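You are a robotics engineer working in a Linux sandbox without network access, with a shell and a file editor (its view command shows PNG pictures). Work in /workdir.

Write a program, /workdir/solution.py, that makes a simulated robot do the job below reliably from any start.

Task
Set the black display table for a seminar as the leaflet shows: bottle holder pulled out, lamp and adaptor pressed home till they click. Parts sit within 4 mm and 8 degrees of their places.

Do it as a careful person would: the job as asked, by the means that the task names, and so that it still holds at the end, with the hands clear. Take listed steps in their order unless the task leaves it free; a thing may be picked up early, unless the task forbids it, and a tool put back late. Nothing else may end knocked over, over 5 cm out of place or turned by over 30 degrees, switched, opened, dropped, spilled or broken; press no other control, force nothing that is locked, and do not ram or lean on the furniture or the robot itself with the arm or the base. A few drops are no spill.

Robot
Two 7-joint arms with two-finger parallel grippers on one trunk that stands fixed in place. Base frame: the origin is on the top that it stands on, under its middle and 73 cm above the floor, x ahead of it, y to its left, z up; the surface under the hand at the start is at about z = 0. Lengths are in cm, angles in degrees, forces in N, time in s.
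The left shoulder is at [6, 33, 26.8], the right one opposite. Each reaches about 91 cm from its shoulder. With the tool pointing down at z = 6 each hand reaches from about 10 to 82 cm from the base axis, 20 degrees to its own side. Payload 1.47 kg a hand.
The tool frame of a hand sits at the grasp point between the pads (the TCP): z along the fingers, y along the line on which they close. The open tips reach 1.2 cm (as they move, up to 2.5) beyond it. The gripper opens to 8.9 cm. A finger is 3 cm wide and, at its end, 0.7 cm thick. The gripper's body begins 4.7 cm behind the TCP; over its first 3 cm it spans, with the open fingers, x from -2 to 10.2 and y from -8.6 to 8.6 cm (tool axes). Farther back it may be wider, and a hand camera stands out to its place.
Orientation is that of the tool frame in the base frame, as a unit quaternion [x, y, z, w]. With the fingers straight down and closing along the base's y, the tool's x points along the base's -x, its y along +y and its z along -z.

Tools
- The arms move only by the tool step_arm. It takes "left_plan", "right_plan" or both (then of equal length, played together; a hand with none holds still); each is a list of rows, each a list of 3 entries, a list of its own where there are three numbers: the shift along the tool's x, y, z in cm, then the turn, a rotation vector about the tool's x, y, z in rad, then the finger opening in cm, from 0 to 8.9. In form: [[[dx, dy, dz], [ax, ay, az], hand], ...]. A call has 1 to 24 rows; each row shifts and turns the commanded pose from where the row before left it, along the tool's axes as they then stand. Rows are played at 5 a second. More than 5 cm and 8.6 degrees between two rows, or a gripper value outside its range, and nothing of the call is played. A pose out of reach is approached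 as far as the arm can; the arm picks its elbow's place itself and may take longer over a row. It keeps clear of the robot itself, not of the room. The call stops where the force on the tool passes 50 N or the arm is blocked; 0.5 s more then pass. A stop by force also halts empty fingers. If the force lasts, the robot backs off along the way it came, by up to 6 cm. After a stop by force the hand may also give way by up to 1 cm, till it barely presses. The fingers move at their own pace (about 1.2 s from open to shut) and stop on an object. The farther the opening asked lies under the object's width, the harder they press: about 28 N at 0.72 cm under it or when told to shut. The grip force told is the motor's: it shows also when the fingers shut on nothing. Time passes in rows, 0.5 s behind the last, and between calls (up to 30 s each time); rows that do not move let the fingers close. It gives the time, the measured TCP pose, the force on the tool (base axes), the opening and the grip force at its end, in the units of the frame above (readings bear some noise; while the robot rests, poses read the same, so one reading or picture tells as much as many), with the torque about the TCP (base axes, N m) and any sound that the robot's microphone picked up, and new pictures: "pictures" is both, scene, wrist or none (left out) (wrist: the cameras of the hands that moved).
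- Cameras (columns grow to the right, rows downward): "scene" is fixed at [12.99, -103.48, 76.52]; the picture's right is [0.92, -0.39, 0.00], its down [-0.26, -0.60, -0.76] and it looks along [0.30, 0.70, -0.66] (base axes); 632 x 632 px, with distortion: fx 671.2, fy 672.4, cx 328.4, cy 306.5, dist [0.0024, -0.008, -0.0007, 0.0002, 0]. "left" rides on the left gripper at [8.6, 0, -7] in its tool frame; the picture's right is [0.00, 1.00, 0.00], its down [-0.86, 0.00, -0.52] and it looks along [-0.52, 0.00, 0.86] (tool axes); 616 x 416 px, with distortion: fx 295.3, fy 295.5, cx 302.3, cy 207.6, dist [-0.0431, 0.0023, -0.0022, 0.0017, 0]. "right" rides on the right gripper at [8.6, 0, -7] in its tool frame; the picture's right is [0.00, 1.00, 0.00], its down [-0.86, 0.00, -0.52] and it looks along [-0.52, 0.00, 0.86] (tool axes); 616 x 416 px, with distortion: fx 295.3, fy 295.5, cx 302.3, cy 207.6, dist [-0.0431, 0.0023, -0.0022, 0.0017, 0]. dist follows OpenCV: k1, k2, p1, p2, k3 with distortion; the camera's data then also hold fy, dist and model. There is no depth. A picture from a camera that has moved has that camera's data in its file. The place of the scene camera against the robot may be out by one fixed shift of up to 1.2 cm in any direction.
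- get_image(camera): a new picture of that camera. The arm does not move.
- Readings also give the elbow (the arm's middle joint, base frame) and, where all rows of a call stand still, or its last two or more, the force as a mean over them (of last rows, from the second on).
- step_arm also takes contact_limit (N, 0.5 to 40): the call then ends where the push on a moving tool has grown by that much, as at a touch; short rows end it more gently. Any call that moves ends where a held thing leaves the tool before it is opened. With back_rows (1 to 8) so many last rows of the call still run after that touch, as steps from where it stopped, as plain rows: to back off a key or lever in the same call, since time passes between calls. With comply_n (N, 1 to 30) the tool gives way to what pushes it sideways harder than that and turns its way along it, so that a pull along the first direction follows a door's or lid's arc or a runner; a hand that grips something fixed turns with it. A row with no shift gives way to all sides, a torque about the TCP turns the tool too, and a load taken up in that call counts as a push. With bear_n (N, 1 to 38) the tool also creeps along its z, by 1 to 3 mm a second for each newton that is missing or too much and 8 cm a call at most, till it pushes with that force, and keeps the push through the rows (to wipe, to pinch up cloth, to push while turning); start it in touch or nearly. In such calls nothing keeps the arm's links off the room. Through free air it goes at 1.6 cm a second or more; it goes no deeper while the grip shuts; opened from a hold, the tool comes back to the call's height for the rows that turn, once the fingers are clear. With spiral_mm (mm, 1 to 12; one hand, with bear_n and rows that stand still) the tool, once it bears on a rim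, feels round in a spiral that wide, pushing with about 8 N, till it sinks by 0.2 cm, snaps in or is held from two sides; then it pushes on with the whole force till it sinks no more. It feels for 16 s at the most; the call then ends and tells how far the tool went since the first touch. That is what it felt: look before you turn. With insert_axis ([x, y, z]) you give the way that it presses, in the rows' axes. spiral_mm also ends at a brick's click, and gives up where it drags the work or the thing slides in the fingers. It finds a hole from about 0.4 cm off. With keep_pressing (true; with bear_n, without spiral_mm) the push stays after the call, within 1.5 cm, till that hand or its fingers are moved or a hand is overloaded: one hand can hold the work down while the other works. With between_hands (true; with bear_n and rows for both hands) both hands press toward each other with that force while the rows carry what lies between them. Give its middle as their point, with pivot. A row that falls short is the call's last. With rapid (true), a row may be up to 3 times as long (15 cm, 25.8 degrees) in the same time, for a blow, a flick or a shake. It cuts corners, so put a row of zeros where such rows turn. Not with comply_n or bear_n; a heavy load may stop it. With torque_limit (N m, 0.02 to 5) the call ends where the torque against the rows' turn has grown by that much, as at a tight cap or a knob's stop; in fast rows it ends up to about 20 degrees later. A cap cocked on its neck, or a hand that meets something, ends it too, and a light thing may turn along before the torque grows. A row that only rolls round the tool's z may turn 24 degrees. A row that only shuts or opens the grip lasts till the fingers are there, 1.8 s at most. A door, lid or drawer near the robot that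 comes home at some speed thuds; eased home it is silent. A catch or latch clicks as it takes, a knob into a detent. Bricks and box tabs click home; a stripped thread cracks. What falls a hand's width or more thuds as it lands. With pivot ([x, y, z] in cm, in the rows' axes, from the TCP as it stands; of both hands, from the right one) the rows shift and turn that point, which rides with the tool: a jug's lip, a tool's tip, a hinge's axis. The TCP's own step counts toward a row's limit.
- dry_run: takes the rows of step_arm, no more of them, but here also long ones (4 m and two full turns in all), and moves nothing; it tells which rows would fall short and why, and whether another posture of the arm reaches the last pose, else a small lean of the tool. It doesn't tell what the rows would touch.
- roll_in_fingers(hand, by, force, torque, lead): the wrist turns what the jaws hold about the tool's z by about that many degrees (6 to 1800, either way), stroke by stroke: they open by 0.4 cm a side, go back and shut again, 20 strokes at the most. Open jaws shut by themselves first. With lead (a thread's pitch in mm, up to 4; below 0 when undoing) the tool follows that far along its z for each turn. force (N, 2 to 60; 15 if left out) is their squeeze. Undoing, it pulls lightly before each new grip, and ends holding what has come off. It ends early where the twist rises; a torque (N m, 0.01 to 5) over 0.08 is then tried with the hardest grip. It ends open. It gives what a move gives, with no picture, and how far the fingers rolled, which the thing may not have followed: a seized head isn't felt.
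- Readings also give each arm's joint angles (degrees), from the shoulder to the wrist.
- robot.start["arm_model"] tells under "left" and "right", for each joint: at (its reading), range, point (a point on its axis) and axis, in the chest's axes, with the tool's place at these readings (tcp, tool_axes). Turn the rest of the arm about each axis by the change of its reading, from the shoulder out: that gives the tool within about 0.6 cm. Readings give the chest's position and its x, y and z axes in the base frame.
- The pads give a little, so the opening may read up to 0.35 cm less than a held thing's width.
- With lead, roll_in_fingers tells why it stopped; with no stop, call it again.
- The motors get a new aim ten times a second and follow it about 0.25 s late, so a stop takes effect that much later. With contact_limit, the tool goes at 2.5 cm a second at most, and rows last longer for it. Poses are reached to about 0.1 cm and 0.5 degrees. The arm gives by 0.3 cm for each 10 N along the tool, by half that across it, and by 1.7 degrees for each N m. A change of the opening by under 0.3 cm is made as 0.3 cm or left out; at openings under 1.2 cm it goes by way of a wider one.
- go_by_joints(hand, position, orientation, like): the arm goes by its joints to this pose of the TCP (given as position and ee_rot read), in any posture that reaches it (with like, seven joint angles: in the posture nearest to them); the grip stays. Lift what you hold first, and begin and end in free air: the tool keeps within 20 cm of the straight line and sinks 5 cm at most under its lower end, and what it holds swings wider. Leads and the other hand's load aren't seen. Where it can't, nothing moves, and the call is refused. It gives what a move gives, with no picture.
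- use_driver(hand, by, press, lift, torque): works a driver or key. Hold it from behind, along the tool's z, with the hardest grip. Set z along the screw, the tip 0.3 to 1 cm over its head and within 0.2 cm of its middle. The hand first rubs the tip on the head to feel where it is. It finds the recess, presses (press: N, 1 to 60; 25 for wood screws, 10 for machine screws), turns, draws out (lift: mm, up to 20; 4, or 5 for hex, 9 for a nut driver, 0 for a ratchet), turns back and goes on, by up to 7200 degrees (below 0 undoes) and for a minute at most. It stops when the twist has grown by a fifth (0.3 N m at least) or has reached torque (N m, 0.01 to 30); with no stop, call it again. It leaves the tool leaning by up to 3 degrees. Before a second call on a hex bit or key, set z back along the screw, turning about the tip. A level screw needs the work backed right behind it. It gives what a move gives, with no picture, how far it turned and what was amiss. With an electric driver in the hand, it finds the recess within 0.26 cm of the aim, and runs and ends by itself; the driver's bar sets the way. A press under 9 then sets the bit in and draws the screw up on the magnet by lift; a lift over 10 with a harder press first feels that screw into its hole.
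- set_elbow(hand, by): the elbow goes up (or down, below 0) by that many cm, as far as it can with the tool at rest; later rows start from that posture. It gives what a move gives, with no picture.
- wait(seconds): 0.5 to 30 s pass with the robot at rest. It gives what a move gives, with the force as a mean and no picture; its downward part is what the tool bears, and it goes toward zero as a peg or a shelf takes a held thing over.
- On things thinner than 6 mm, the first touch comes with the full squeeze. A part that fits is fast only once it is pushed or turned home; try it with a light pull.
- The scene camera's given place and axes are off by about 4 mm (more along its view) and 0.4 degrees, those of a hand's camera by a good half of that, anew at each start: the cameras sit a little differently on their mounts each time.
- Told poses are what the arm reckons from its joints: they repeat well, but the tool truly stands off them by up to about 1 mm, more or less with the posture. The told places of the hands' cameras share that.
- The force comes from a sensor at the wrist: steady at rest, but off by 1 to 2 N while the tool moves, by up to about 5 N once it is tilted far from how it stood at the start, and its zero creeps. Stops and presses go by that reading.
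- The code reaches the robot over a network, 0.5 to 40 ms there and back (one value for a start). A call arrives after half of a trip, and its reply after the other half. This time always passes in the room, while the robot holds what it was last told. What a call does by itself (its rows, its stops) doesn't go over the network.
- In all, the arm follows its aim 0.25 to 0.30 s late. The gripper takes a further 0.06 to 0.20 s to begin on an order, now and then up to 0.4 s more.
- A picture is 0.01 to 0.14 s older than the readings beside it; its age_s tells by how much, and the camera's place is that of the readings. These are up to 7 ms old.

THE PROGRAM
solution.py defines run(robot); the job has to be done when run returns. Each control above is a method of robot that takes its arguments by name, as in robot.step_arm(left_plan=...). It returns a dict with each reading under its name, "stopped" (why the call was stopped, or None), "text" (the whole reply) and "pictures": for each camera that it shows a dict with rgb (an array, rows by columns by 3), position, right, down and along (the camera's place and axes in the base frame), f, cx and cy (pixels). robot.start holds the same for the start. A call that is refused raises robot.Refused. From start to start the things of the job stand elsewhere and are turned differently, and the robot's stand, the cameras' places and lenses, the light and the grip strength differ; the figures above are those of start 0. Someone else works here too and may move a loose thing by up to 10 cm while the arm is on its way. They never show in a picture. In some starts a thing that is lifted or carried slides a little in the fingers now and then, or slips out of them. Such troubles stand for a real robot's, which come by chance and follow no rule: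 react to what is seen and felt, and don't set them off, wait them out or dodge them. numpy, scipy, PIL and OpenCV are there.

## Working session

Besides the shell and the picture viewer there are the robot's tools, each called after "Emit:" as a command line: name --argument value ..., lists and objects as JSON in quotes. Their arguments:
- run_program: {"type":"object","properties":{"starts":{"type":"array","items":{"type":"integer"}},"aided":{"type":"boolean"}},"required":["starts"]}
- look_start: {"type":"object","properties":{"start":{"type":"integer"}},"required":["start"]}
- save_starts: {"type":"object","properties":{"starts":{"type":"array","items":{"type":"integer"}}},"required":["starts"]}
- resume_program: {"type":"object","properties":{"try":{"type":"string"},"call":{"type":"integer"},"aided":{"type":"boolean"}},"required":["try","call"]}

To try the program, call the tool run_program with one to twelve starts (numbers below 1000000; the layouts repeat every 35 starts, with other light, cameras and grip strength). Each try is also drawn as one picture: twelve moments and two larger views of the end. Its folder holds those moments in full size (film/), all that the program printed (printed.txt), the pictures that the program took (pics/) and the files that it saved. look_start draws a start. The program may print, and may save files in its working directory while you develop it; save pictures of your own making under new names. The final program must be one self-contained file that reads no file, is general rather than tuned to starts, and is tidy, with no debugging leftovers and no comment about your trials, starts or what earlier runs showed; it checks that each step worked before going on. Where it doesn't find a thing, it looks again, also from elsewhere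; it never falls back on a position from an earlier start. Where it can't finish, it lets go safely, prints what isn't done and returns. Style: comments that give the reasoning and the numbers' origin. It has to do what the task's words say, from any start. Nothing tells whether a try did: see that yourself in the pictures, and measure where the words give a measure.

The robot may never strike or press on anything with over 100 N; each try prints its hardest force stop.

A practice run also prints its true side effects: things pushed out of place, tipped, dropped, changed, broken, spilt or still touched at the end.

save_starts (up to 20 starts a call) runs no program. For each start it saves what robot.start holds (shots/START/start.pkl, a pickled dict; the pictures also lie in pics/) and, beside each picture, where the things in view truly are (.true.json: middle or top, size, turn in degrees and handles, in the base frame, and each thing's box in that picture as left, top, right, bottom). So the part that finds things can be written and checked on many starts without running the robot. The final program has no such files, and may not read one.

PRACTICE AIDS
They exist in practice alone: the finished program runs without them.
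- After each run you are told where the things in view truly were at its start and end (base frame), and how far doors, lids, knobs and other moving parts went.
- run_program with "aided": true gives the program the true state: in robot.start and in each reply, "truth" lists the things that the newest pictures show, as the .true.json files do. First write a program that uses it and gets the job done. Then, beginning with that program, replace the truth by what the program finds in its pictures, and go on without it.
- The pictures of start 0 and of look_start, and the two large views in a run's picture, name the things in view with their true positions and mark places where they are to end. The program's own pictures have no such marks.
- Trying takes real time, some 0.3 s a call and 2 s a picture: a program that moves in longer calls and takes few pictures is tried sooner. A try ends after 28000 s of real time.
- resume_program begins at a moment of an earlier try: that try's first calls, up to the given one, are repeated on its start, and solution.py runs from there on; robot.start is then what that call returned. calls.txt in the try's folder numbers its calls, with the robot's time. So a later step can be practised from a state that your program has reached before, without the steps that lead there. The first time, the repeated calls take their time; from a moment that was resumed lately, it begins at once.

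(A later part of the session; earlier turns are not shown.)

```bash
cd /workdir && cat src/50_arm.py src/55_motion.py
```

```text
# ---------------------------------------------------------------------------
# The arms' kinematics and outline
# ---------------------------------------------------------------------------

WIDE = 8.9
JOINT_ROOM = 5    # degrees; the robot refuses joint moves that end 2 degrees from a limit


def tip_reach(opening):
    """How far the tips stand beyond the TCP: the fingers swing on 5.5 cm links,
    from 1.2 cm when open to 2.5 cm when shut."""
    return np.sqrt(5.5 ** 2 - (opening / 2 - 0.9) ** 2) - 3.0


@functools.lru_cache(maxsize=64)
def hand_spheres(opening):
    """The hand as spheres (x, y, z, radius) in the tool frame, sized from pictures
    of one hand taken by the other. The first FINGER_SPHERES are the pads."""
    half, tip = opening / 2, tip_reach(opening)
    spheres = []
    for side in (-1, 1):
        spheres += [(x, side * (half + 0.35), tip - back, 0.35)
                    for x in (-1.15, -0.4, 0.4, 1.15) for back in (0.35, 1.0)]
        spheres += [(x, side * (half + 0.65), tip - back, 0.65)
                    for x in (-0.95, 0, 0.95) for back in (1.9, 2.9)]
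    for side in (-1, 1):
        knuckle = np.array([half + 1.2, tip - 4.3])
        corner = np.array([4.1 + 0.39 * opening, -4.3 - 0.033 * opening ** 2])
        spheres += [(x, side * (half + 1.0), tip - 4.1, 1.0) for x in (-0.6, 0.6)]
        for share in (0.35, 0.7, 1.0):
            y, z = knuckle + share * (corner - knuckle)
            spheres.append((0, side * y, z, 0.75 + 0.4 * share))
        spheres.append((0, side * (corner[0] + 4.5) / 2, (corner[1] - 8.5) / 2, 1.1))
        spheres += [(x, side * y, -5.9, 1.5) for x in (-1.3, 1.3) for y in (1.3, 3.8)]
        spheres += [(0, side * 2.1, -9.0, 3.3), (0, side * 1.3, -12.5, 3.8),
                    (-4.2, side * 0.8, -9.5, 2.3)]
    spheres += [(9.4, 0, -7.8, 2.1), (7.0, 0, -9.8, 1.2), (5.0, 0, -11.2, 1.2), (0, -4.3, -16.5, 1.3)]
    spheres += [(0, 0, z, 4.0) for z in (-16, -19, -22, -25)]
    return np.array(spheres)


FINGER_SPHERES = 28


def moved_spheres(pose, spheres):
    """The spheres carried to a pose, or to each of a stack of poses."""
    centres = spheres[:, :3] @ np.swapaxes(pose[..., :3, :3], -1, -2) + pose[..., None, :3, 3]
    return np.concatenate([centres, np.broadcast_to(spheres[:, 3:], centres.shape[:-1] + (1,))], axis=-1)


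class Chain:
    """One arm's joints, from robot.start['arm_model']. Angles in rad."""

    def __init__(self, start, hand):
        model = start["arm_model"][hand]
        chest = at(*start["chest position"])
        chest[:3, :3] = np.array(start["chest axes"], float).T
        self.zero = np.radians(model["at"])
        self.low, self.high = np.radians(model["range"]).T
        self.points = carry(chest, model["point"])
        self.axes = unit(np.array(model["axis"]) @ chest[:3, :3].T)
        self.tool = at(*carry(chest, model["tcp"]))
        self.tool[:3, :3] = Rotation.from_matrix(
            chest[:3, :3] @ np.array(model["tool_axes"]).T).as_matrix()
        self.cross = np.array([np.cross(np.eye(3), axis) for axis in self.axes])
        self.shoulder = self.points[0]
        # The arms are mirror images: one counts its odd joints the other way.
        self.sense = np.sign(self.axes[0, 2])

    def forward(self, joints):
        """The tool's pose, and a point on each joint's axis with that axis.
        joints may also be a stack of postures."""
        angle = (joints - self.zero)[..., None, None]
        steps = np.zeros(joints.shape + (4, 4))
        steps[..., :3, :3] = np.eye(3) + np.sin(angle) * self.cross + (1 - np.cos(angle)) * (self.cross @ self.cross)
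        steps[..., :3, 3] = self.points - (steps[..., :3, :3] @ self.points[..., None])[..., 0]
        steps[..., 3, 3] = 1
        for i in range(1, 7):
            steps[..., i, :, :] = steps[..., i - 1, :, :] @ steps[..., i, :, :]
        turns = steps[..., :3, :3]
        return (steps[..., 6, :, :] @ self.tool, (turns @ self.points[..., None])[..., 0] + steps[..., :3, 3],
                (turns @ self.axes[..., None])[..., 0])

    def follow(self, pose, joints):
        """The joints near the given ones that put the tool at pose, else None.
        Joint 3, which swings the elbow, stays."""
        joints, free = joints.copy(), [0, 1, 3, 4, 5, 6]
        for _ in range(25):
            tool, points, axes = self.forward(joints)
            # 30 cm, about a link's length, weighs as much as one radian.
            error = np.r_[(place_of(pose) - place_of(tool)) / 30,
                          rotation_vector(pose[:3, :3] @ tool[:3, :3].T)]
            if length(error) < 1e-3:
                return joints
            slope = np.vstack([np.cross(axes, place_of(tool) - points).T / 30, axes.T])[:, free]
            step = np.linalg.solve(slope.T @ slope + 1e-4 * np.eye(6), slope.T @ error)
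            joints[free] += step / max(1.0, np.abs(step[:-1]).max() / 0.6)
        return None

    def room(self, joints):
        """Degrees to the nearest joint limit."""
        return np.degrees(min((joints - self.low).min(), (self.high - joints).min()))

    def strain(self, joints):
        """0 for an easy posture. Near a limit or full stretch the robot begins to
        swing the elbow by itself, which could not be foreseen."""
        room = np.degrees(np.minimum(joints - self.low, self.high - joints))
        stretch = length(self.forward(joints)[1][5] - self.shoulder)
        return 3 * (step_up(room, 22, 4) ** 2).sum() + 2 * step_up(stretch, 66, 72) + abs(joints[2])

    def solve(self, pose, swing=0.0):
        """Elbow-up joints for pose, with joint 3 at swing degrees, else None."""
        wrist = carry(pose, [0, 0, -24.7]) - self.shoulder
        if length(wrist) > 72.5:
            return None
        bearing = np.arctan2(wrist[1], wrist[0])
        swing = np.radians(swing)
        joints = np.array([self.sense * bearing - 0.7 * swing, -0.3, swing, 2.0, 0, 1.4, 0])
        rolled = rotation_vector(inverse(self.forward(joints)[0]) @ pose)[2]
        joints[6] = self.sense * rolled
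        joints = self.follow(pose, joints)
        if joints is None:
            return None
        joints[6] = (joints[6] + np.pi) % (2 * np.pi) - np.pi
        return joints if self.room(joints) > JOINT_ROOM else None

    def link_spheres(self, points, axes):
        """The links as spheres, from the foot out. Each link bulges to one side."""
        shoulder, top, elbow, wrist = (points[..., i, :] for i in (1, 2, 3, 5))
        first, second, third = (self.sense * axes[..., i, :] for i in (1, 3, 5))
        upper, fore = unit(top - shoulder), self.sense * axes[..., 4, :]
        rows = [(shoulder - drop * UP, 5.0) for drop in (25, 20, 15, 10, 5)]
        rows += [(shoulder, 5.2), (shoulder + 7.5 * first, 5.0), (shoulder + 7.5 * first + 7 * upper, 4.8),
                 (shoulder + 3 * first + 14 * upper, 5.0), (shoulder + 21 * upper, 4.8),
                 (elbow, 5.0), (elbow - 7 * second, 4.8), ((elbow + wrist - 24 * fore) / 2 - 7 * second, 4.5),
                 (wrist - 23 * fore - 2 * second, 4.6), (wrist - 17 * fore, 4.2),
                 (wrist - 12 * fore - 2 * third, 4.2), (wrist - 6 * fore - 6 * third, 3.8),
                 (wrist - 6 * third, 4.0), (wrist, 4.4)]
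        centres = np.stack([centre for centre, _ in rows], axis=-2)
        radii = np.broadcast_to([[radius] for _, radius in rows], centres.shape[:-1] + (1,))
        return np.concatenate([centres, radii], axis=-1)


# Which of link_spheres belong to the column and upper arm, and which to the forearm.
NEAR_LINKS, FAR_LINKS = slice(0, 10), slice(14, None)

# The camera mast between the arms, with its foot.
MAST = np.array([(0, 0, 3, 4.7), (0, 0, 8, 4.0), (4, 0, 11.5, 3.2), (0, 0, 11.5, 3.2), (-6.5, 0, 11.5, 3.4)]
                + [(-15 * share, 0, 12 + 54 * share, 2.0) for share in np.linspace(0, 1, 20)] + [(-11, 0, 79, 6)])


def sphere_gaps(ones, others):
    """For each posture, the least gap between two sets of spheres."""
    apart = length(ones[..., :, None, :3] - others[..., None, :, :3])
    return (apart - ones[..., :, None, 3] - others[..., None, :, 3]).min(axis=(-1, -2))
# ---------------------------------------------------------------------------
# Moving an arm
# ---------------------------------------------------------------------------

# The hand's camera: its place in the tool frame, and the way that it looks.
LENS, GAZE = np.array([8.56, 0.0, -7.0]), np.array([-0.518, 0.0, 0.856])
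SWINGS = (0, 30, -30, 60, -60)   # elbow postures that are tried, as joint 3's angle
ROOM = 1.5        # cm kept from everything in joint moves, which end up to 2 degrees off in posture
SHY = 5.0         # the robot may refuse a joint move that comes nearer than this to its own parts
SKY = 21.0        # nothing loose is taller than the 18.2 cm post; long moves stay above this
# How far each joint can move the hand, cm for a rad: sets how finely a move is checked.
LEVERS = np.array([65, 65, 45, 50, 25, 30, 13.0])
# Joints 2 to 6 with the hand down, 30 cm out from the shoulder and 45 cm high: it swings over all.
TUCKED = np.radians([-28, 0, 104, 0, 104])
STIFFNESS = 30.0  # N for each cm that the arm gives along the tool


def viewpoint(like, point, distance):
    """The tool pose, turned as like, whose camera has the point in its middle."""
    pose = like.copy()
    pose[:3, 3] = point - like[:3, :3] @ (LENS + distance * GAZE)
    return pose


def stations(poses, pace, degrees=8):
    """Poses along the straight legs between the given ones, pace cm apart at most."""
    way = [poses[0]]
    for one, two in zip(poses, poses[1:]):
        distance, angle = gap(one, two)
        count = int(max(distance / pace, angle / degrees)) + 1
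        way += [between(one, two, k / count) for k in range(1, count + 1)]
    return np.array(way)


class Arm:
    def __init__(self, rig, hand):
        self.rig, self.hand = rig, hand
        self.chain = Chain(rig.reading, hand)
        self.camera = Camera()
        self.asked = min(WIDE, self.opening)
        self.held = None       # the part in the hand,
        self.hold = None       # its pose in the tool frame,
        self.width = None      # and the opening that it was taken with

    def read(self, name):
        return self.rig.reading[f"{self.hand}_{name}"]

    @property
    def pose(self):
        pose = at(*self.read("position"))
        pose[:3, :3] = Rotation.from_quat(self.read("ee_rot")).as_matrix()
        return pose

    @property
    def joints(self):
        return np.radians(self.read("joint angles"))

    @property
    def opening(self):
        return self.read("opening")

    @property
    def force(self):
        return np.array(self.read("wrist_force"))

    @property
    def is_empty(self):
        """Whether the fingers have shut on where the held part was."""
        return self.opening < self.width - 0.4

    @property
    def other(self):
        return self.rig.arms[HANDS[self.hand == "left"]]

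    def outline(self):
        """The hand and what it holds, as spheres in the tool frame."""
        spheres = hand_spheres(round(self.opening, 1))
        return np.vstack([spheres, moved_spheres(self.hold, self.held.spheres)]) if self.held else spheres

    def spheres(self):
        tool, points, axes = self.chain.forward(self.joints)
        return np.vstack([self.chain.link_spheres(points, axes), moved_spheres(tool, self.outline())])

    def surroundings(self):
        """The robot's parts that may hide things from this hand's camera, as spheres."""
        links = self.chain.link_spheres(*self.chain.forward(self.joints)[1:])
        others = self.other.spheres()
        return np.vstack([links[NEAR_LINKS], others[others[:, 3] > 1], MAST])

    def parked(self):
        """The posture in which this arm is out of the other's way: high, out to its
        side, and turned so far back that its bulging shoulder faces outward too."""
        side = np.sign(self.chain.shoulder[1])
        return self.chain.solve(flat(-11, 71 * side, 0, 42) @ DOWN)

    def clearances(self, postures, obstacles, outline, partner, finest=0.0):
        """For each posture: the least distance to the room or to the robot itself, that to the
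        robot alone, and the height of the outline's lowest point. partner is the other arm's spheres.
        Only the outline's spheres from the radius finest up count against the room."""
        tools, points, axes = self.chain.forward(np.atleast_2d(postures))
        links, hand = self.chain.link_spheres(points, axes), moved_spheres(tools, outline)
        moving = np.concatenate([links[:, 5:], hand], axis=1)
        clear = obstacles.clearances(moving[:, moving[0, :, 3] >= finest]).reshape(len(moving), -1).min(axis=1)
        own = np.minimum.reduce([sphere_gaps(moving, np.vstack([MAST, partner[partner[:, 3] > 0.7]])),
                                 sphere_gaps(hand, links[:, NEAR_LINKS]),
                                 sphere_gaps(links[:, FAR_LINKS], links[:, :6]) + 1.5])
        return np.minimum(clear, own), own, (hand[..., 2] - hand[..., 3]).min(axis=1)

    def posture(self, poses, obstacles, outline, load=np.zeros((0, 4))):
        """Joints for the first of the tool poses, with room all round for outline and
        load, from which the arm can slide on through the others while the other arm is
        parked. Gives the joints and the worst strain, or None."""
        loaded = np.vstack([outline, load])
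        if obstacles.clearances(moved_spheres(poses[0], loaded)).min() < ROOM:
            return None
        partner = self.other.chain.link_spheres(*self.other.chain.forward(self.other.parked)[1:])
        for swing in SWINGS:
            way = [self.chain.solve(poses[0], swing)]
            for pose in poses[1:]:
                way.append(None if way[-1] is None else self.chain.follow(pose, way[-1]))
            if any(joints is None or self.chain.room(joints) < JOINT_ROOM for joints in way):
                continue
            # Further on, the hand goes near things on purpose: only its larger spheres count.
            clear, own, _ = self.clearances(way, obstacles, outline, partner, finest=3)
            if clear.min() >= 1 and self.clearances(way[0], obstacles, loaded, partner)[0][0] >= ROOM:
                return way[0], max(map(self.chain.strain, way)) + 1.5 * step_up(own.min(), SHY, 1)
        return None

    def route(self, goal, obstacles):
        """Postures that lead to goal by straight joint moves, else None. The way is
        searched through raised and drawn-in copies of both ends; low flight costs extra."""
        outline, partner, chain = self.outline(), self.other.spheres(), self.chain
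        nodes = [self.joints, goal]
        ends, _, lowest = self.clearances(np.array(nodes), obstacles, outline, partner)
        for joints, low in zip(nodes[:2], lowest):
            tool = chain.forward(joints)[0]
            outward = (place_of(tool) - chain.shoulder) * [1, 1, 0]
            rise = max(SKY + 1 - low, 0)
            for lift, radius in ((rise, None), (rise + 9, None), (rise, 32), (rise + 9, 40), (rise / 2, 28)):
                shift = lift * UP + (0 if radius is None else radius * unit(outward) - outward)
                node = chain.follow(at(*shift) @ tool, joints) if length(shift) > 1 else None
                if node is not None and chain.room(node) > JOINT_ROOM:
                    nodes.append(node)
            nodes.append(np.r_[chain.sense * np.arctan2(outward[1], outward[0]), TUCKED, joints[6]])
        for one, two in itertools.combinations(list(nodes[2:]), 2):
            if abs(one[6] - two[6]) > 0.5 and gap(chain.forward(one)[0], chain.forward(two)[0])[0] > 15:
                nodes += [np.r_[one[:6], two[6]], np.r_[two[:6], one[6]]][:max(0, 26 - len(nodes))]

        def price(i, j):
            span = np.abs(nodes[j] - nodes[i]) @ LEVERS
            way = np.linspace(nodes[i], nodes[j], int(span / 3) + 3)
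            clear, own, low = self.clearances(way, obstacles, outline, partner)
            # An end that lies in a tight place may be left or reached, but no closer.
            need = min([ROOM] + [ends[k] - 0.15 for k in (i, j) if k < 2])
            if clear.min() < need:
                return None
            sideways = length(np.diff(chain.forward(way)[0][:, :2, 3], axis=0))
            return (25 + span + 12 * sideways @ step_up(low[1:], SKY, SKY - 3)
                    + 10 * max(0, 3 - clear[1:-1].min()) + 15 * max(0, SHY - own[1:-1].min()))

        # Lazy shortest path: a leg is checked only once its bare length makes it the best.
        queue, done = [(0.0, 0.0, True, [0])], set()
        while queue:
            _, spent, checked, path = heapq.heappop(queue)
            if path[-1] in done:
                continue
            rest = np.abs(goal - nodes[path[-1]]) @ LEVERS
            if not checked:
                cost = price(*path[-2:])
                if cost is not None:
                    heapq.heappush(queue, (spent + cost + rest, spent + cost, True, path))
                continue
            if path[-1] == 1:
                return [nodes[i] for i in path[1:]]
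            done.add(path[-1])
            for j in set(range(len(nodes))) - done:
                guess = 25 + (np.abs(nodes[j] - nodes[path[-1]]) + np.abs(goal - nodes[j])) @ LEVERS
                heapq.heappush(queue, (spent + guess, spent, False, path + [j]))
        return None

    def travel(self, goal, obstacles):
        """Go to the posture goal through free air."""
        way = self.route(goal, obstacles)
        if way is None:
            raise Trouble(f"no free way for the {self.hand} arm")
        for node in way:
            # Hops of 45 degrees at most keep the robot's own joint move on the checked line.
            start = self.joints
            hops = int(np.abs(node - start)[:6].max() / np.radians(45)) + 1
            for joints in np.linspace(start, node, hops + 1)[1:]:
                self.hop(joints)

    def hop(self, joints):
        """One straight joint move. If the robot will not make it, rows trace the same line."""
        tool = self.chain.forward(joints)[0]
        try:
            stopped = self.rig.call("go_by_joints", hand=self.hand, position=place_of(tool).tolist(),
                                    orientation=Rotation.from_matrix(tool[:3, :3]).as_quat().tolist(),
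                                    like=np.degrees(joints).tolist())["stopped"]
        except Refusal:
            count = int(np.degrees(np.abs(joints - self.joints)).max() / 6) + 2
            stopped = self.slide(*self.chain.forward(np.linspace(self.joints, joints, count)[1:])[0])
        if stopped or gap(self.pose, tool)[0] > 1.5:
            raise Trouble(f"the {self.hand} arm did not arrive: {stopped}")

    @property
    def is_parked(self):
        return np.abs(self.joints - self.parked).max() < 0.15

    def park(self, obstacles):
        if not self.is_parked:
            self.travel(self.parked, obstacles)

    def play(self, rows, **options):
        """Play rows, as many calls as they take. Gives why they stopped, or None."""
        for first in range(0, len(rows), 24):
            reply = self.rig.call("step_arm", **{f"{self.hand}_plan": rows[first:first + 24]}, **options)
            if reply["stopped"]:
                return reply["stopped"]
        return None

    def slide(self, *poses, pace=2.0, opening=None, **options):
        """Move the tool along straight lines through the poses, pace cm a row,
        while the fingers go evenly to opening."""
        way = stations([self.pose, *poses], pace, min(3 * pace + 1, 8))
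        steps = [inverse(one) @ two for one, two in zip(way, way[1:])]
        openings = np.linspace(self.asked, self.asked if opening is None else opening, len(way))[1:]
        self.asked = float(openings[-1])
        stopped = self.play([[place_of(step).tolist(), rotation_vector(step).tolist(), float(opening)]
                             for step, opening in zip(steps, openings)], **options)
        if not stopped and gap(self.pose, way[-1])[0] > 1.0:
            raise Trouble(f"the {self.hand} hand fell short of its aim")
        return stopped

    def stand(self, count=1, **options):
        return self.play([[[0, 0, 0], [0, 0, 0], self.asked]] * count, **options)

    def grip(self, opening):
        opening = float(np.clip(opening, 0, WIDE))
        if abs(opening - self.asked) > 0.1:
            self.asked = opening
            self.stand()

    def look(self):
        # The arm trails its aim by 0.3 s and a picture is up to 0.14 s old: let it settle.
        self.rig.call("wait", seconds=0.5)
        picture = self.rig.call("get_image", camera=self.hand)["pictures"][self.hand]
        return Shot(picture, self.camera, self.pose, self.opening, self.surroundings())


class Rig:
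    """The robot, with its newest readings and the sounds that it has heard."""

    def __init__(self, robot):
        self.robot, self.reading = robot, dict(robot.start)
        self.clicks = 0
        self.arms = {hand: Arm(self, hand) for hand in HANDS}

    def call(self, control, **arguments):
        try:
            reply = getattr(self.robot, control)(**arguments)
        except self.robot.Refused as refusal:
            raise Refusal(f"{control} was refused: {refusal}") from refusal
        self.reading.update(reply)
        self.clicks += any(sound in str(reply.get("heard")) for sound in ("snap", "click"))
        return reply
```

```bash
cd /workdir && cat src/60_planning.py src/70_sight.py
```

```text
# ---------------------------------------------------------------------------
# Choosing a hand, a grip and a way
# ---------------------------------------------------------------------------

Way = collections.namedtuple("Way", "cost joints")
Plan = collections.namedtuple("Plan", "cost arm grip joints")


class Scene:
    """What stands where, and what the arms can do about it."""

    def __init__(self, rig):
        self.arms = list(rig.arms.values())
        self.parts = make_parts()
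        self.seats = make_seats(self.parts)
        self.table = self.parts["table"]
        self.loose = [seat.part for seat in self.seats.values()]

    def obstacles(self, *without):
        """The first two boxes are the surfaces that the fingers work close to."""
        if self.table.pose is None:
            # Before the table is found: anything low, and a leaflet as near as it can stand.
            return Obstacles([Box((-60, -200, -20), (200, 200, SKY - 2)), Box((40, -200, 0), (200, 200, 34))])
        return Obstacles([WORKTOP] + [box for part in self.parts.values() if part not in without
                                      for box in part.placed()]
                         + [box.placed(self.table.pose) for box in SURROUNDINGS])

    def go(self, arm, joints):
        obstacles = self.obstacles()
        arm.other.park(obstacles)
        arm.travel(joints, obstacles)

    def beside(self, seat, *without):
        """What the hand has to keep off at the seat. A loose base lies under the part."""
        return self.obstacles(seat.part, *without, *[seat.base] * (seat.base.name in self.seats))

    def way_out(self, part):
        """The level shift that takes the part out from under the table's edge."""
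        if place_of(part.pose)[2] < TOP - 2:
            slab = Obstacles(self.table.placed())
            spheres = moved_spheres(part.pose, part.spheres)
            spheres[:, 2] = TOP - 0.9
            for distance, way in itertools.product(range(12), ((-1, 0, 0), (0, 1, 0), (0, -1, 0))):
                shift = self.table.pose[:3, :3] @ way * distance
                if slab.clearances(spheres + [*shift, 0]).min() > 0.7:
                    return shift
        return np.zeros(3)

    @staticmethod
    def approach(arm, moves, obstacles, rises, load=np.zeros((0, 4))):
        """The Way to slide the hand through moves, which are (tool pose, opening),
        coming from one of the rises above the first; None if there is none."""
        poses, openings = zip(*moves)
        outlines = [hand_spheres(round(min(opening, WIDE), 1)) for opening in openings]
        spheres = np.array([moved_spheres(*pair) for pair in
                            [(raised(poses[0], rises[0]), outlines[0]), *zip(poses, outlines)]])
        clear = obstacles.clearances(np.linspace(spheres[:-1], spheres[1:], 7)).min(axis=0)
        # The surfaces' heights are sure; a thing's place only to a few millimetres.
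        if clear[:2].min() < 0.15 or clear[2:].min() < 0.35:
            return None
        crowding = (step_up(clear[1], 0.8, 0.15) ** 2 + (step_up(clear[2:], 2.0, 0.35) ** 2).sum()) * 2
        for rise in rises:
            found = arm.posture([raised(poses[0], rise), *poses], obstacles, outlines[0], load)
            if found:
                return Way(crowding + found[1] + (rise - rises[0]) / 5, found[0])
        return None

    def way_to_take(self, arm, part, grip, obstacles):
        grasp = part.pose @ grip.tool
        out = at(*self.way_out(part)) @ raised(grasp, 0.3)
        return self.approach(arm, [(grasp, grip.width + SPARE), (out, grip.width), (raised(out, VIEW_RISE), grip.width)],
                             obstacles, VIEW_RISE + np.array([0, 5, 10]))

    def way_to_leave(self, arm, seat, hold, width, obstacles, known=None):
        """The cheapest Way to seat a part that sits in the hand as hold, and which of
        its like turns it then takes; None if there is none."""
        known, ways = {} if known is None else known, []
        for alike in seat.part.alike:
            tool = seat.pose @ alike @ inverse(hold)
            key = (arm.hand, width, (np.round(tool, 2) + 0).tobytes())
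            if key not in known:
                known[key] = self.approach(arm, [(tool, width), *seat.parting(tool, width)], obstacles,
                                           seat.depth + np.array([3, 6, 10]), moved_spheres(hold, seat.part.spheres))
            if known[key]:
                ways.append((known[key], alike))
        return min(ways, key=lambda way: way[0].cost, default=None)

    def plan(self, seat, rough=False, ignoring=(), takes=None):
        """The cheapest Plan that brings a part from where it is to the seat, or None.
        takes keeps the ways to take it, for further calls with the part unmoved."""
        part, takes, known, best = seat.part, {} if takes is None else takes, {}, None
        obstacles, beside = self.obstacles(part, *ignoring), self.beside(seat, *ignoring)
        for (number, grip), arm in itertools.product(enumerate(part.stance.grips), self.arms):
            if best and grip.cost >= best.cost - 0.2:
                break
            if grip.rough and not rough:
                continue
            if (number, arm) not in takes:
                takes[number, arm] = self.way_to_take(arm, part, grip, obstacles)
            take = takes[number, arm]
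            if not take or (best and grip.cost + take.cost >= best.cost):
                continue
            leave = self.way_to_leave(arm, seat, inverse(grip.tool), grip.width, beside, known)
            if leave and (not best or grip.cost + take.cost + leave[0].cost < best.cost):
                best = Plan(grip.cost + take.cost + leave[0].cost, arm, grip, take.joints)
        return best

    def plan_pull(self, ignoring=()):
        """The cheapest Plan that draws the bottle holder out by its knob, or None."""
        holder, plans = self.parts["bottle holder"], []
        out = self.table.pose @ at(-HOLDER_TRAVEL, HOLDER_Y)
        loose = [box for part in self.loose if part not in ignoring for box in part.placed()]
        if Obstacles(loose).clearances(moved_spheres(out, holder.spheres)).min() < 1:
            return None
        obstacles = self.obstacles(holder, *ignoring)
        for grip, arm in itertools.product(holder.stance.grips, self.arms):
            poses = holder.pose @ grip.tool, out @ grip.tool, raised(out @ grip.tool, VIEW_RISE)
            way = self.approach(arm, [(pose, grip.width + SPARE) for pose in poses], obstacles, [VIEW_RISE])
            if way:
                plans.append(Plan(grip.cost + way.cost, arm, grip, way.joints))
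        return min(plans, key=cost_of, default=None)

    def free_spots(self, part):
        """Places where the part can wait, those farthest from all other work first."""
        spots = [carry(self.table.pose, (x, y, TOP)) for x in (5, 8) for y in (15, 18.5, 22)]
        spots += [np.array([x, y, 0.0]) for x in (9, 14, 19) for y in range(-21, 22, 6)]
        busy = [other.pose for other in self.loose if other is not part]
        busy += [self.table.pose @ at(x, y) for x, y in (POCKET, SOCKET, LAMP_FOOT, (-3, -8), (-3, 5),
                                                         (-4, HOLDER_Y), (-10, HOLDER_Y))]
        busy = np.array([place_of(pose)[:2] for pose in busy if pose is not None])
        return sorted(spots, key=lambda spot: -length(busy - spot[:2]).min())

    def stops(self, part, stances):
        """Seats at which the part could wait in one of these stances, spot by spot."""
        if STAND in part.floors:
            # Thin parts do not stand by themselves.
            if part.stand is not None and not part.stands_at(STAND):
                stop = Seat.stop(part, self.table, part.stand)
                yield [stop, Seat(part, self.table, stop.home @ turn("z", 180), stop.depth)]
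            return
        obstacles = self.obstacles(part)
        for x, y, z in self.free_spots(part):
            poses = [flat(x, y, yaw, z + stance.level) @ stance.turned for stance in stances
                     for yaw in (range(0, 360, 45) if len(part.alike) < 4 else [0])]
            yield [Seat.stop(part, self.table, pose) for pose in poses
                   if obstacles.clearances(moved_spheres(raised(pose, 1.5), part.spheres)).min() > 1.4]

    def detour(self, seat):
        """A waiting place for the seat's part, from which it can be brought on to the
        seat. Gives the cost of both moves and that place as a Seat, or None.
        A part that is upside down takes two quarter turns: it is first laid on its side."""
        part, takes, best, tried = seat.part, {}, None, 0
        here, overturned = part.pose, part.pose[2, 2] < -0.5
        stances = [stance for stance in part.stances if abs(stance.turned[2, 2]) < 0.5] if overturned else part.stances[:1]
        for stops in self.stops(part, stances):
            for stop in stops:
                first = self.plan(stop, rough=True, takes=takes)
                if not first or (best and first.cost >= best[0]):
                    continue
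                part.pose = stop.pose
                second = first if overturned else self.plan(seat)
                part.pose, tried = here, tried + 1
                if second and (not best or first.cost + second.cost < best[0]):
                    best = first.cost + second.cost, stop
            if tried >= (3 if best else 12):
                break
        return best
# ---------------------------------------------------------------------------
# Looking
# ---------------------------------------------------------------------------

# A look at a point from distance cm, the tool turned by yaw. At a pitch of 15 degrees
# the camera looks down steeply, at -10 from 41 degrees off the vertical.
View = collections.namedtuple("View", "hands point yaw distance pitch", defaults=[15])

# Each hand looks over its side of the table and of the worktop, from four directions.
TOUR = [View(["right"], (6, -28, 6), -70, 40), View(["right"], (3, -14, 6), 180, 36),
        View(["right"], (2, -10, 6), 70, 36), View(["right"], (-8, -15, 6), 0, 38),
        View(["left"], (12, 30, 6), 70, 40), View(["left"], (3, 10, 6), 180, 36),
        View(["left"], (3, 8, 6), -70, 36), View(["left"], (-6, 22, 6), 10, 38)]
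OVERVIEW = [View(HANDS, (5, -14, 9), 0, 36), View(HANDS, (3, 10, 9), 0, 36), View(HANDS, (5, -6, 9), 180, 38)]
REACH = Box((-32, -49, 0), (32, 49, 0))   # where this job's things can be, in the table's frame
STANDS = ("marker board", "device block", "adaptor rest")
SEEN, PLAIN = 0.4, 0.55   # support from which a fit counts, and from which no better one is sought


class Sight:
    """Keeps the scene's poses true to what the hands' cameras show."""

    def __init__(self, scene):
        self.scene, self.parts, self.table = scene, scene.parts, scene.table

    def boxes(self, *without):
        """All that may hide a thing from a camera."""
        boxes = [box for part in self.parts.values() if part not in without for box in part.placed()]
        return boxes + [box.placed(arm.pose @ arm.hold) for arm in self.scene.arms
                        if arm.held and arm.held not in without for box in arm.held.boxes]

    def take(self, views, frame=np.eye(4)):
        """The pictures from those of the views that an arm can get to, or near."""
        shots = []
        for view in views:
            obstacles = self.scene.obstacles()
            arms = sorted((arm for arm in self.scene.arms if arm.hand in view.hands), key=lambda arm: arm.is_parked)
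            for aside, arm in itertools.product((0, 20, -20, 40, -40), arms):
                turned = turn("z", view.yaw + aside) @ DOWN @ turn("y", view.pitch)
                found = arm.posture([viewpoint(turned, carry(frame, view.point), view.distance)], obstacles, arm.outline())
                if found:
                    self.scene.go(arm, found[0])
                    shots.append(arm.look())
                    break
        return shots

    # -- The first look round -----------------------------------------------

    def survey(self):
        shots = self.find_table()
        shots += self.take(TOUR, self.table.pose)
        self.table.pose = calibrate(self.table.shape, self.table.pose, shots, self.boxes(self.table))
        self.balance(shots)
        leaflet, holder = self.parts["leaflet"], self.parts["bottle holder"]
        leaflet.pose = fit(leaflet.shape, leaflet.pose, shots, [], spread(0.3, 0.5, yaw=1)).pose
        holder.pose = self.table.pose @ at(0, HOLDER_Y)
        # Tall things first, as they hide the low ones.
        names = ("tablet", "phone", "bottle", "first marker", "second marker", "lamp post",
                 "pen block", "lamp head", "adaptor")
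        missing = [self.parts[name] for name in names if not self.locate(self.parts[name], shots)]
        self.search(missing, shots=shots)
        if self.parts["adaptor rest"].pose is None:
            self.locate(self.parts["adaptor rest"], shots)

    def find_table(self):
        """Find the table and the leaflet on it from high up, clear of whatever stands there."""
        def best_fit(part, poses, spreads):
            fits = [fit(part.shape, pose, shots, [], spreads, leaps=3) for pose in poses]
            return max((found for found in fits if found.support > SEEN and found.count > 40),
                       key=lambda found: found.support, default=None)

        leaflet, shots = self.parts["leaflet"], []
        for wide in (22, 8, 36):
            shots += self.take([View(["left"], (26, wide, 6), 0, 50, 18), View(["right"], (26, -wide, 6), 0, 50, 18)])
            seen = sightings(self.table.shape.faces, range(-15, 16, 3), Box((0, -75, 0), (60, 55, 0)), 0, shots, [])
            table = best_fit(self.table, [pose for pose, _ in seen], spread(0.8, 0.8, yaw=1.5))
            # The leaflet stands somewhere behind the socket.
            sheet = table and best_fit(leaflet, [table.pose @ at(x, y) for x in (16, 19, 22) for y in range(-9, 10, 3)],
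                                       spread(1, 1.5, yaw=5))
            if sheet:
                self.table.pose, leaflet.pose = table.pose, sheet.pose
                return shots
        raise Trouble("the table with its leaflet is not to be seen")

    def balance(self, shots):
        """Take each camera's colour cast out by the white socket plate."""
        plate = carry(self.table.pose @ at(*SOCKET), [(x, y, TOP + 0.3) for x in (-3.2, 3.2) for y in range(-3, 4)])
        boxes = self.boxes(self.table)
        for arm in self.scene.arms:
            whites = [colour for shot in shots if shot.camera is arm.camera
                      for colour in pick(shot.smooth, shot.project(plate))[shot.sees(plate, boxes)]]
            if whites:
                arm.camera.gain = 200 / np.median(whites, axis=0)

    # -- Finding a part wherever it is ---------------------------------------

    def guesses(self, part, stance, shots, fallen):
        """Poses that the part may have in this stance, each with its merit."""
        upright = stance is part.stances[0]
        outline = np.vstack([face.corners for face in stance.faces]) * [1, 1, 0]
        # The outline is tried in turns that move its ends by 0.6 cm.
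        yaws = np.arange(0, min(180, 360 / len(part.alike)) if upright else 360, np.degrees(0.6 / length(outline).max()))
        # A square face does not tell to which side of it the rest of a lying part is.
        middle = outline.mean(axis=0)
        sides = [at(*middle) @ turn("z", yaw) @ at(*-middle) @ stance.turned
                 for yaw in ([0] if upright else range(0, 360, 90 if np.ptp(outline, axis=0).max() < 8 else 180))]
        for floor in part.floors if upright else (0, TOP):
            for pose, merit in sightings(stance.faces, yaws, REACH.placed(self.table.pose), floor + stance.level,
                                         shots, self.boxes(part)):
                yield from ((pose @ side, merit) for side in sides)
        if upright and fallen and (seat := self.scene.seats[part.name]).base.pose is not None:
            yield seat.rest, 0.7
        if upright and part.name == "lamp post":
            # It is thin and grey, and easily missed; but it shares a board with the markers.
            yield from ((board @ at(*POST_ON_BOARD, STAND + stance.level - board[2, 3]), 0.7) for board in self.boards())

    def locate(self, part, shots, fallen=False):
        """Find the part in these pictures. Unless it may have fallen, it is taken
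        to stand if so it plainly can."""
        part.pose, part.shots, boxes, fits = None, shots, self.boxes(part), []
        others = Obstacles(self.boxes(part, *(self.parts[name] for name in STANDS if part.name not in STANDS)))
        for stance in part.stances:
            for pose, merit in self.guesses(part, stance, shots, fallen):
                found = fit(part.shape, pose, shots, boxes, spread(0.5, 0.5, yaw=5))
                if fallen and found.support < 0.7:
                    # It may rest against something.
                    tilted = fit(part.shape, found.pose, shots, boxes, spread(0.5, 0.5, 0.7, 6, 6, 4), leaps=3)
                    found = tilted if tilted.support > found.support + 0.12 else found
                # Pale edges lie about everywhere, so a lying part has to show plainly.
                shows = found.support > (SEEN if found.pose[2, 2] > 0.99 else PLAIN) and found.count > 100
                # Only in its own seat can it be sunk into another thing.
                seated = fallen and self.scene.seats[part.name].is_near(found.pose)
                if shows and (seated or others.clearances(moved_spheres(found.pose, part.spheres)).min() > -0.4):
                    fits.append((found.support * merit, found))
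            if not fallen and any(found.support > PLAIN for _, found in fits):
                break
        if fits:
            # Of the fits at the likeliest place, the one that explains the most edges.
            likeliest = max(fits, key=lambda both: both[0])[1].pose
            part.pose = max((found for _, found in fits if gap(found.pose, likeliest)[0] < 2.5),
                            key=lambda found: (found.support - 0.35) * found.count).pose
        return bool(fits)

    def missing(self, shots, parts):
        """Those of the parts that these pictures should show in their places, and do not."""
        fits = [(part, fit(part.shape, part.pose, shots, self.boxes(part), spread(0.3, 0.3, yaw=3)))
                for part in parts if part.pose is not None]
        return [part for part, found in fits if found.count > 60 and found.support < 0.25]

    def search(self, parts, shots=(), fallen=False):
        """Look for the parts from more and more sides: where they were, then all over."""
        shots, rounds = list(shots), [TOUR[:4], TOUR[4:]]
        rounds += [[view._replace(yaw=view.yaw + 50, pitch=5) for view in views] for views in rounds]
        for part in parts:
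            if part.pose is not None:
                x, y, _ = place_of(inverse(self.table.pose) @ part.pose)
                rounds.insert(0, [View(HANDS, (x, y, 4), yaw, 36) for yaw in (0, 90, 180, 270)])
                part.pose = None
        for views in rounds:
            if parts:
                shots += self.take(views, self.table.pose)
                # What moved one part may have moved others.
                parts = parts + self.missing(shots, self.scene.loose)
                for part in parts:
                    part.pose = None
                parts = [part for part in parts if not self.locate(part, shots, fallen)]
        if parts:
            raise Trouble(f"the {parts[0].name} is not to be seen")
        self.place_stands()
        for part in self.scene.loose:
            if part.tell and part.shots and part.stance is part.stances[0]:
                self.tell_ends(part)

    def tell_ends(self, part):
        """Settle which way round the part is, with looks from its sides if need be."""
        x, y, z = place_of(part.pose)
        views = [View(HANDS, (x, y, z), yaw_of(part.pose) + yaw, 36, pitch) for pitch in (-5, -15) for yaw in (90, -90)]
        evidence = sum(part.tell(part.pose, shot, self.boxes(part)) for shot in part.shots)
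        while abs(evidence) < 0.7 and views:
            evidence += sum(part.tell(part.pose, shot, self.boxes(part)) for shot in self.take([views.pop(0)]))
        part.pose, part.shots = part.pose @ turn("z", 180 * (evidence < 0)), []

    def place_stands(self):
        """The wooden stands are placed by what stands in them, while all of that does."""
        tablet, phone, post, adaptor = (self.parts[name] for name in ("tablet", "phone", "lamp post", "adaptor"))
        if tablet.stands_at(STAND) and phone.stands_at(STAND):
            x, y, _ = place_of(tablet.pose + phone.pose) / 2
            self.parts["device block"].pose = flat(x, y, yaw_of(tablet.pose), 1.5)
        if post.stands_at(STAND) and (boards := self.boards()):
            self.parts["marker board"].pose = min(boards, key=lambda board: gap(board, post.pose)[0])
        if adaptor.stands_at(REST):
            self.parts["adaptor rest"].pose = flat(*place_of(adaptor.pose)[:2], yaw_of(adaptor.pose), 1.25)

    def boards(self):
        """The two ways in which the marker board may lie under both markers."""
        markers = self.parts["first marker"], self.parts["second marker"]
        if not all(marker.stands_at(STAND) for marker in markers):
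            return []
        one, two = (place_of(marker.pose) for marker in markers)
        row = flat(*(one + two)[:2] / 2, np.degrees(np.arctan2(*(two - one)[1::-1])), 1.8)
        return [row @ turn("z", yaw) @ at(0.2, 4.7) for yaw in (0, 180)]

    # -- Close looks --------------------------------------------------------

    def check(self, part, arm):
        """Refit a resting part from where the hand is. Gives False if it is seen to be gone."""
        found = fit(part.shape, part.pose, [arm.look()], self.boxes(part),
                    spread(0 if part.edgewise and part.stands_at(STAND) else 0.25, 0.25, yaw=3), level_frame(part.pose))
        if found.support > SEEN and found.count > 15:
            part.pose = found.pose
        return found.support > SEEN or found.count <= 15

    def confirm(self, seat, arm):
        """Whether the part that the arm has just left rests in its seat. Failing a good
        view from where the hand is, it looks from across; a device shows both ends only so."""
        part, shots = seat.part, [] if seat.leans else [arm.look()]
        spreads = spread(0.3, 0.05, 0.05, roll=3, yaw=0.3) if seat.leans else spread(0.15, 0.15, 0.05, 1.5, 1.5, 2)
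        foot = level_frame(part.pose @ at(0, 0, part.boxes[0].low[2] + seat.depth / 2))
        for yaw in (None, 0, 180):
            if yaw is not None:
                shots += self.take([View(HANDS, place_of(part.pose), yaw, 30)])
            found = fit(part.shape, part.pose, shots, self.boxes(part), spreads, foot, leaps=2)
            if found.support > SEEN and found.count > 15:
                part.pose = at(*-self.drift(seat, shots)) @ found.pose
                return True
        return False

    def fit_held(self, arm, shot, spreads, leaps):
        """Fit the held part. The pads keep it centred and square between them."""
        frame = level_frame(arm.pose @ turn("z", 90)) @ turn("z", -90)
        return fit(arm.held.shape, arm.pose @ arm.hold, [shot], self.boxes(arm.held), spreads, frame, leaps)

    def settle_hold(self, arm):
        """See where along the pads the part is, while it still rests at a known height."""
        found = self.fit_held(arm, arm.look(), spread(0 if arm.held.edgewise else 0.1, 0.02), leaps=0)
        if found.support > SEEN and found.count > 15:
            arm.hold = inverse(arm.pose) @ found.pose

    def in_hand(self, arm, shot):
        """See whether the part has slid down in the fingers. One picture tells depth
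        poorly, so that is believed only where it fits clearly better."""
        firm = self.fit_held(arm, shot, spread(0.02, 0.02, 0.02), leaps=0)
        slid = self.fit_held(arm, shot, spread(0 if arm.held.edgewise else 0.05, 0.02, 0.8, pitch=1), leaps=2)
        if slid.support > max(SEEN, firm.support + 0.1) and slid.count > 15:
            arm.hold = inverse(arm.pose) @ slid.pose

    def aim(self, arm, seat):
        """Refit the held part, and give the shift to be added to its way into the seat."""
        shot = arm.look()
        self.in_hand(arm, shot)
        return self.drift(seat, [shot])

    def drift(self, seat, shots):
        """How far the seat lies in these pictures from where it is thought to be:
        the hand stands up to 1 mm off its reading, and its camera with it."""
        guide = self.table if seat.base.name == "lamp post" else seat.base
        place = place_of(seat.pose)
        found = fit(guide.shape, guide.pose, shots, self.boxes(guide), spread(0.1, 0.1, yaw=0.1), at(*place))
        if found.support > SEEN and found.count > 15:
            return carry(found.pose @ inverse(guide.pose), place) - place
        return np.zeros(3)
```

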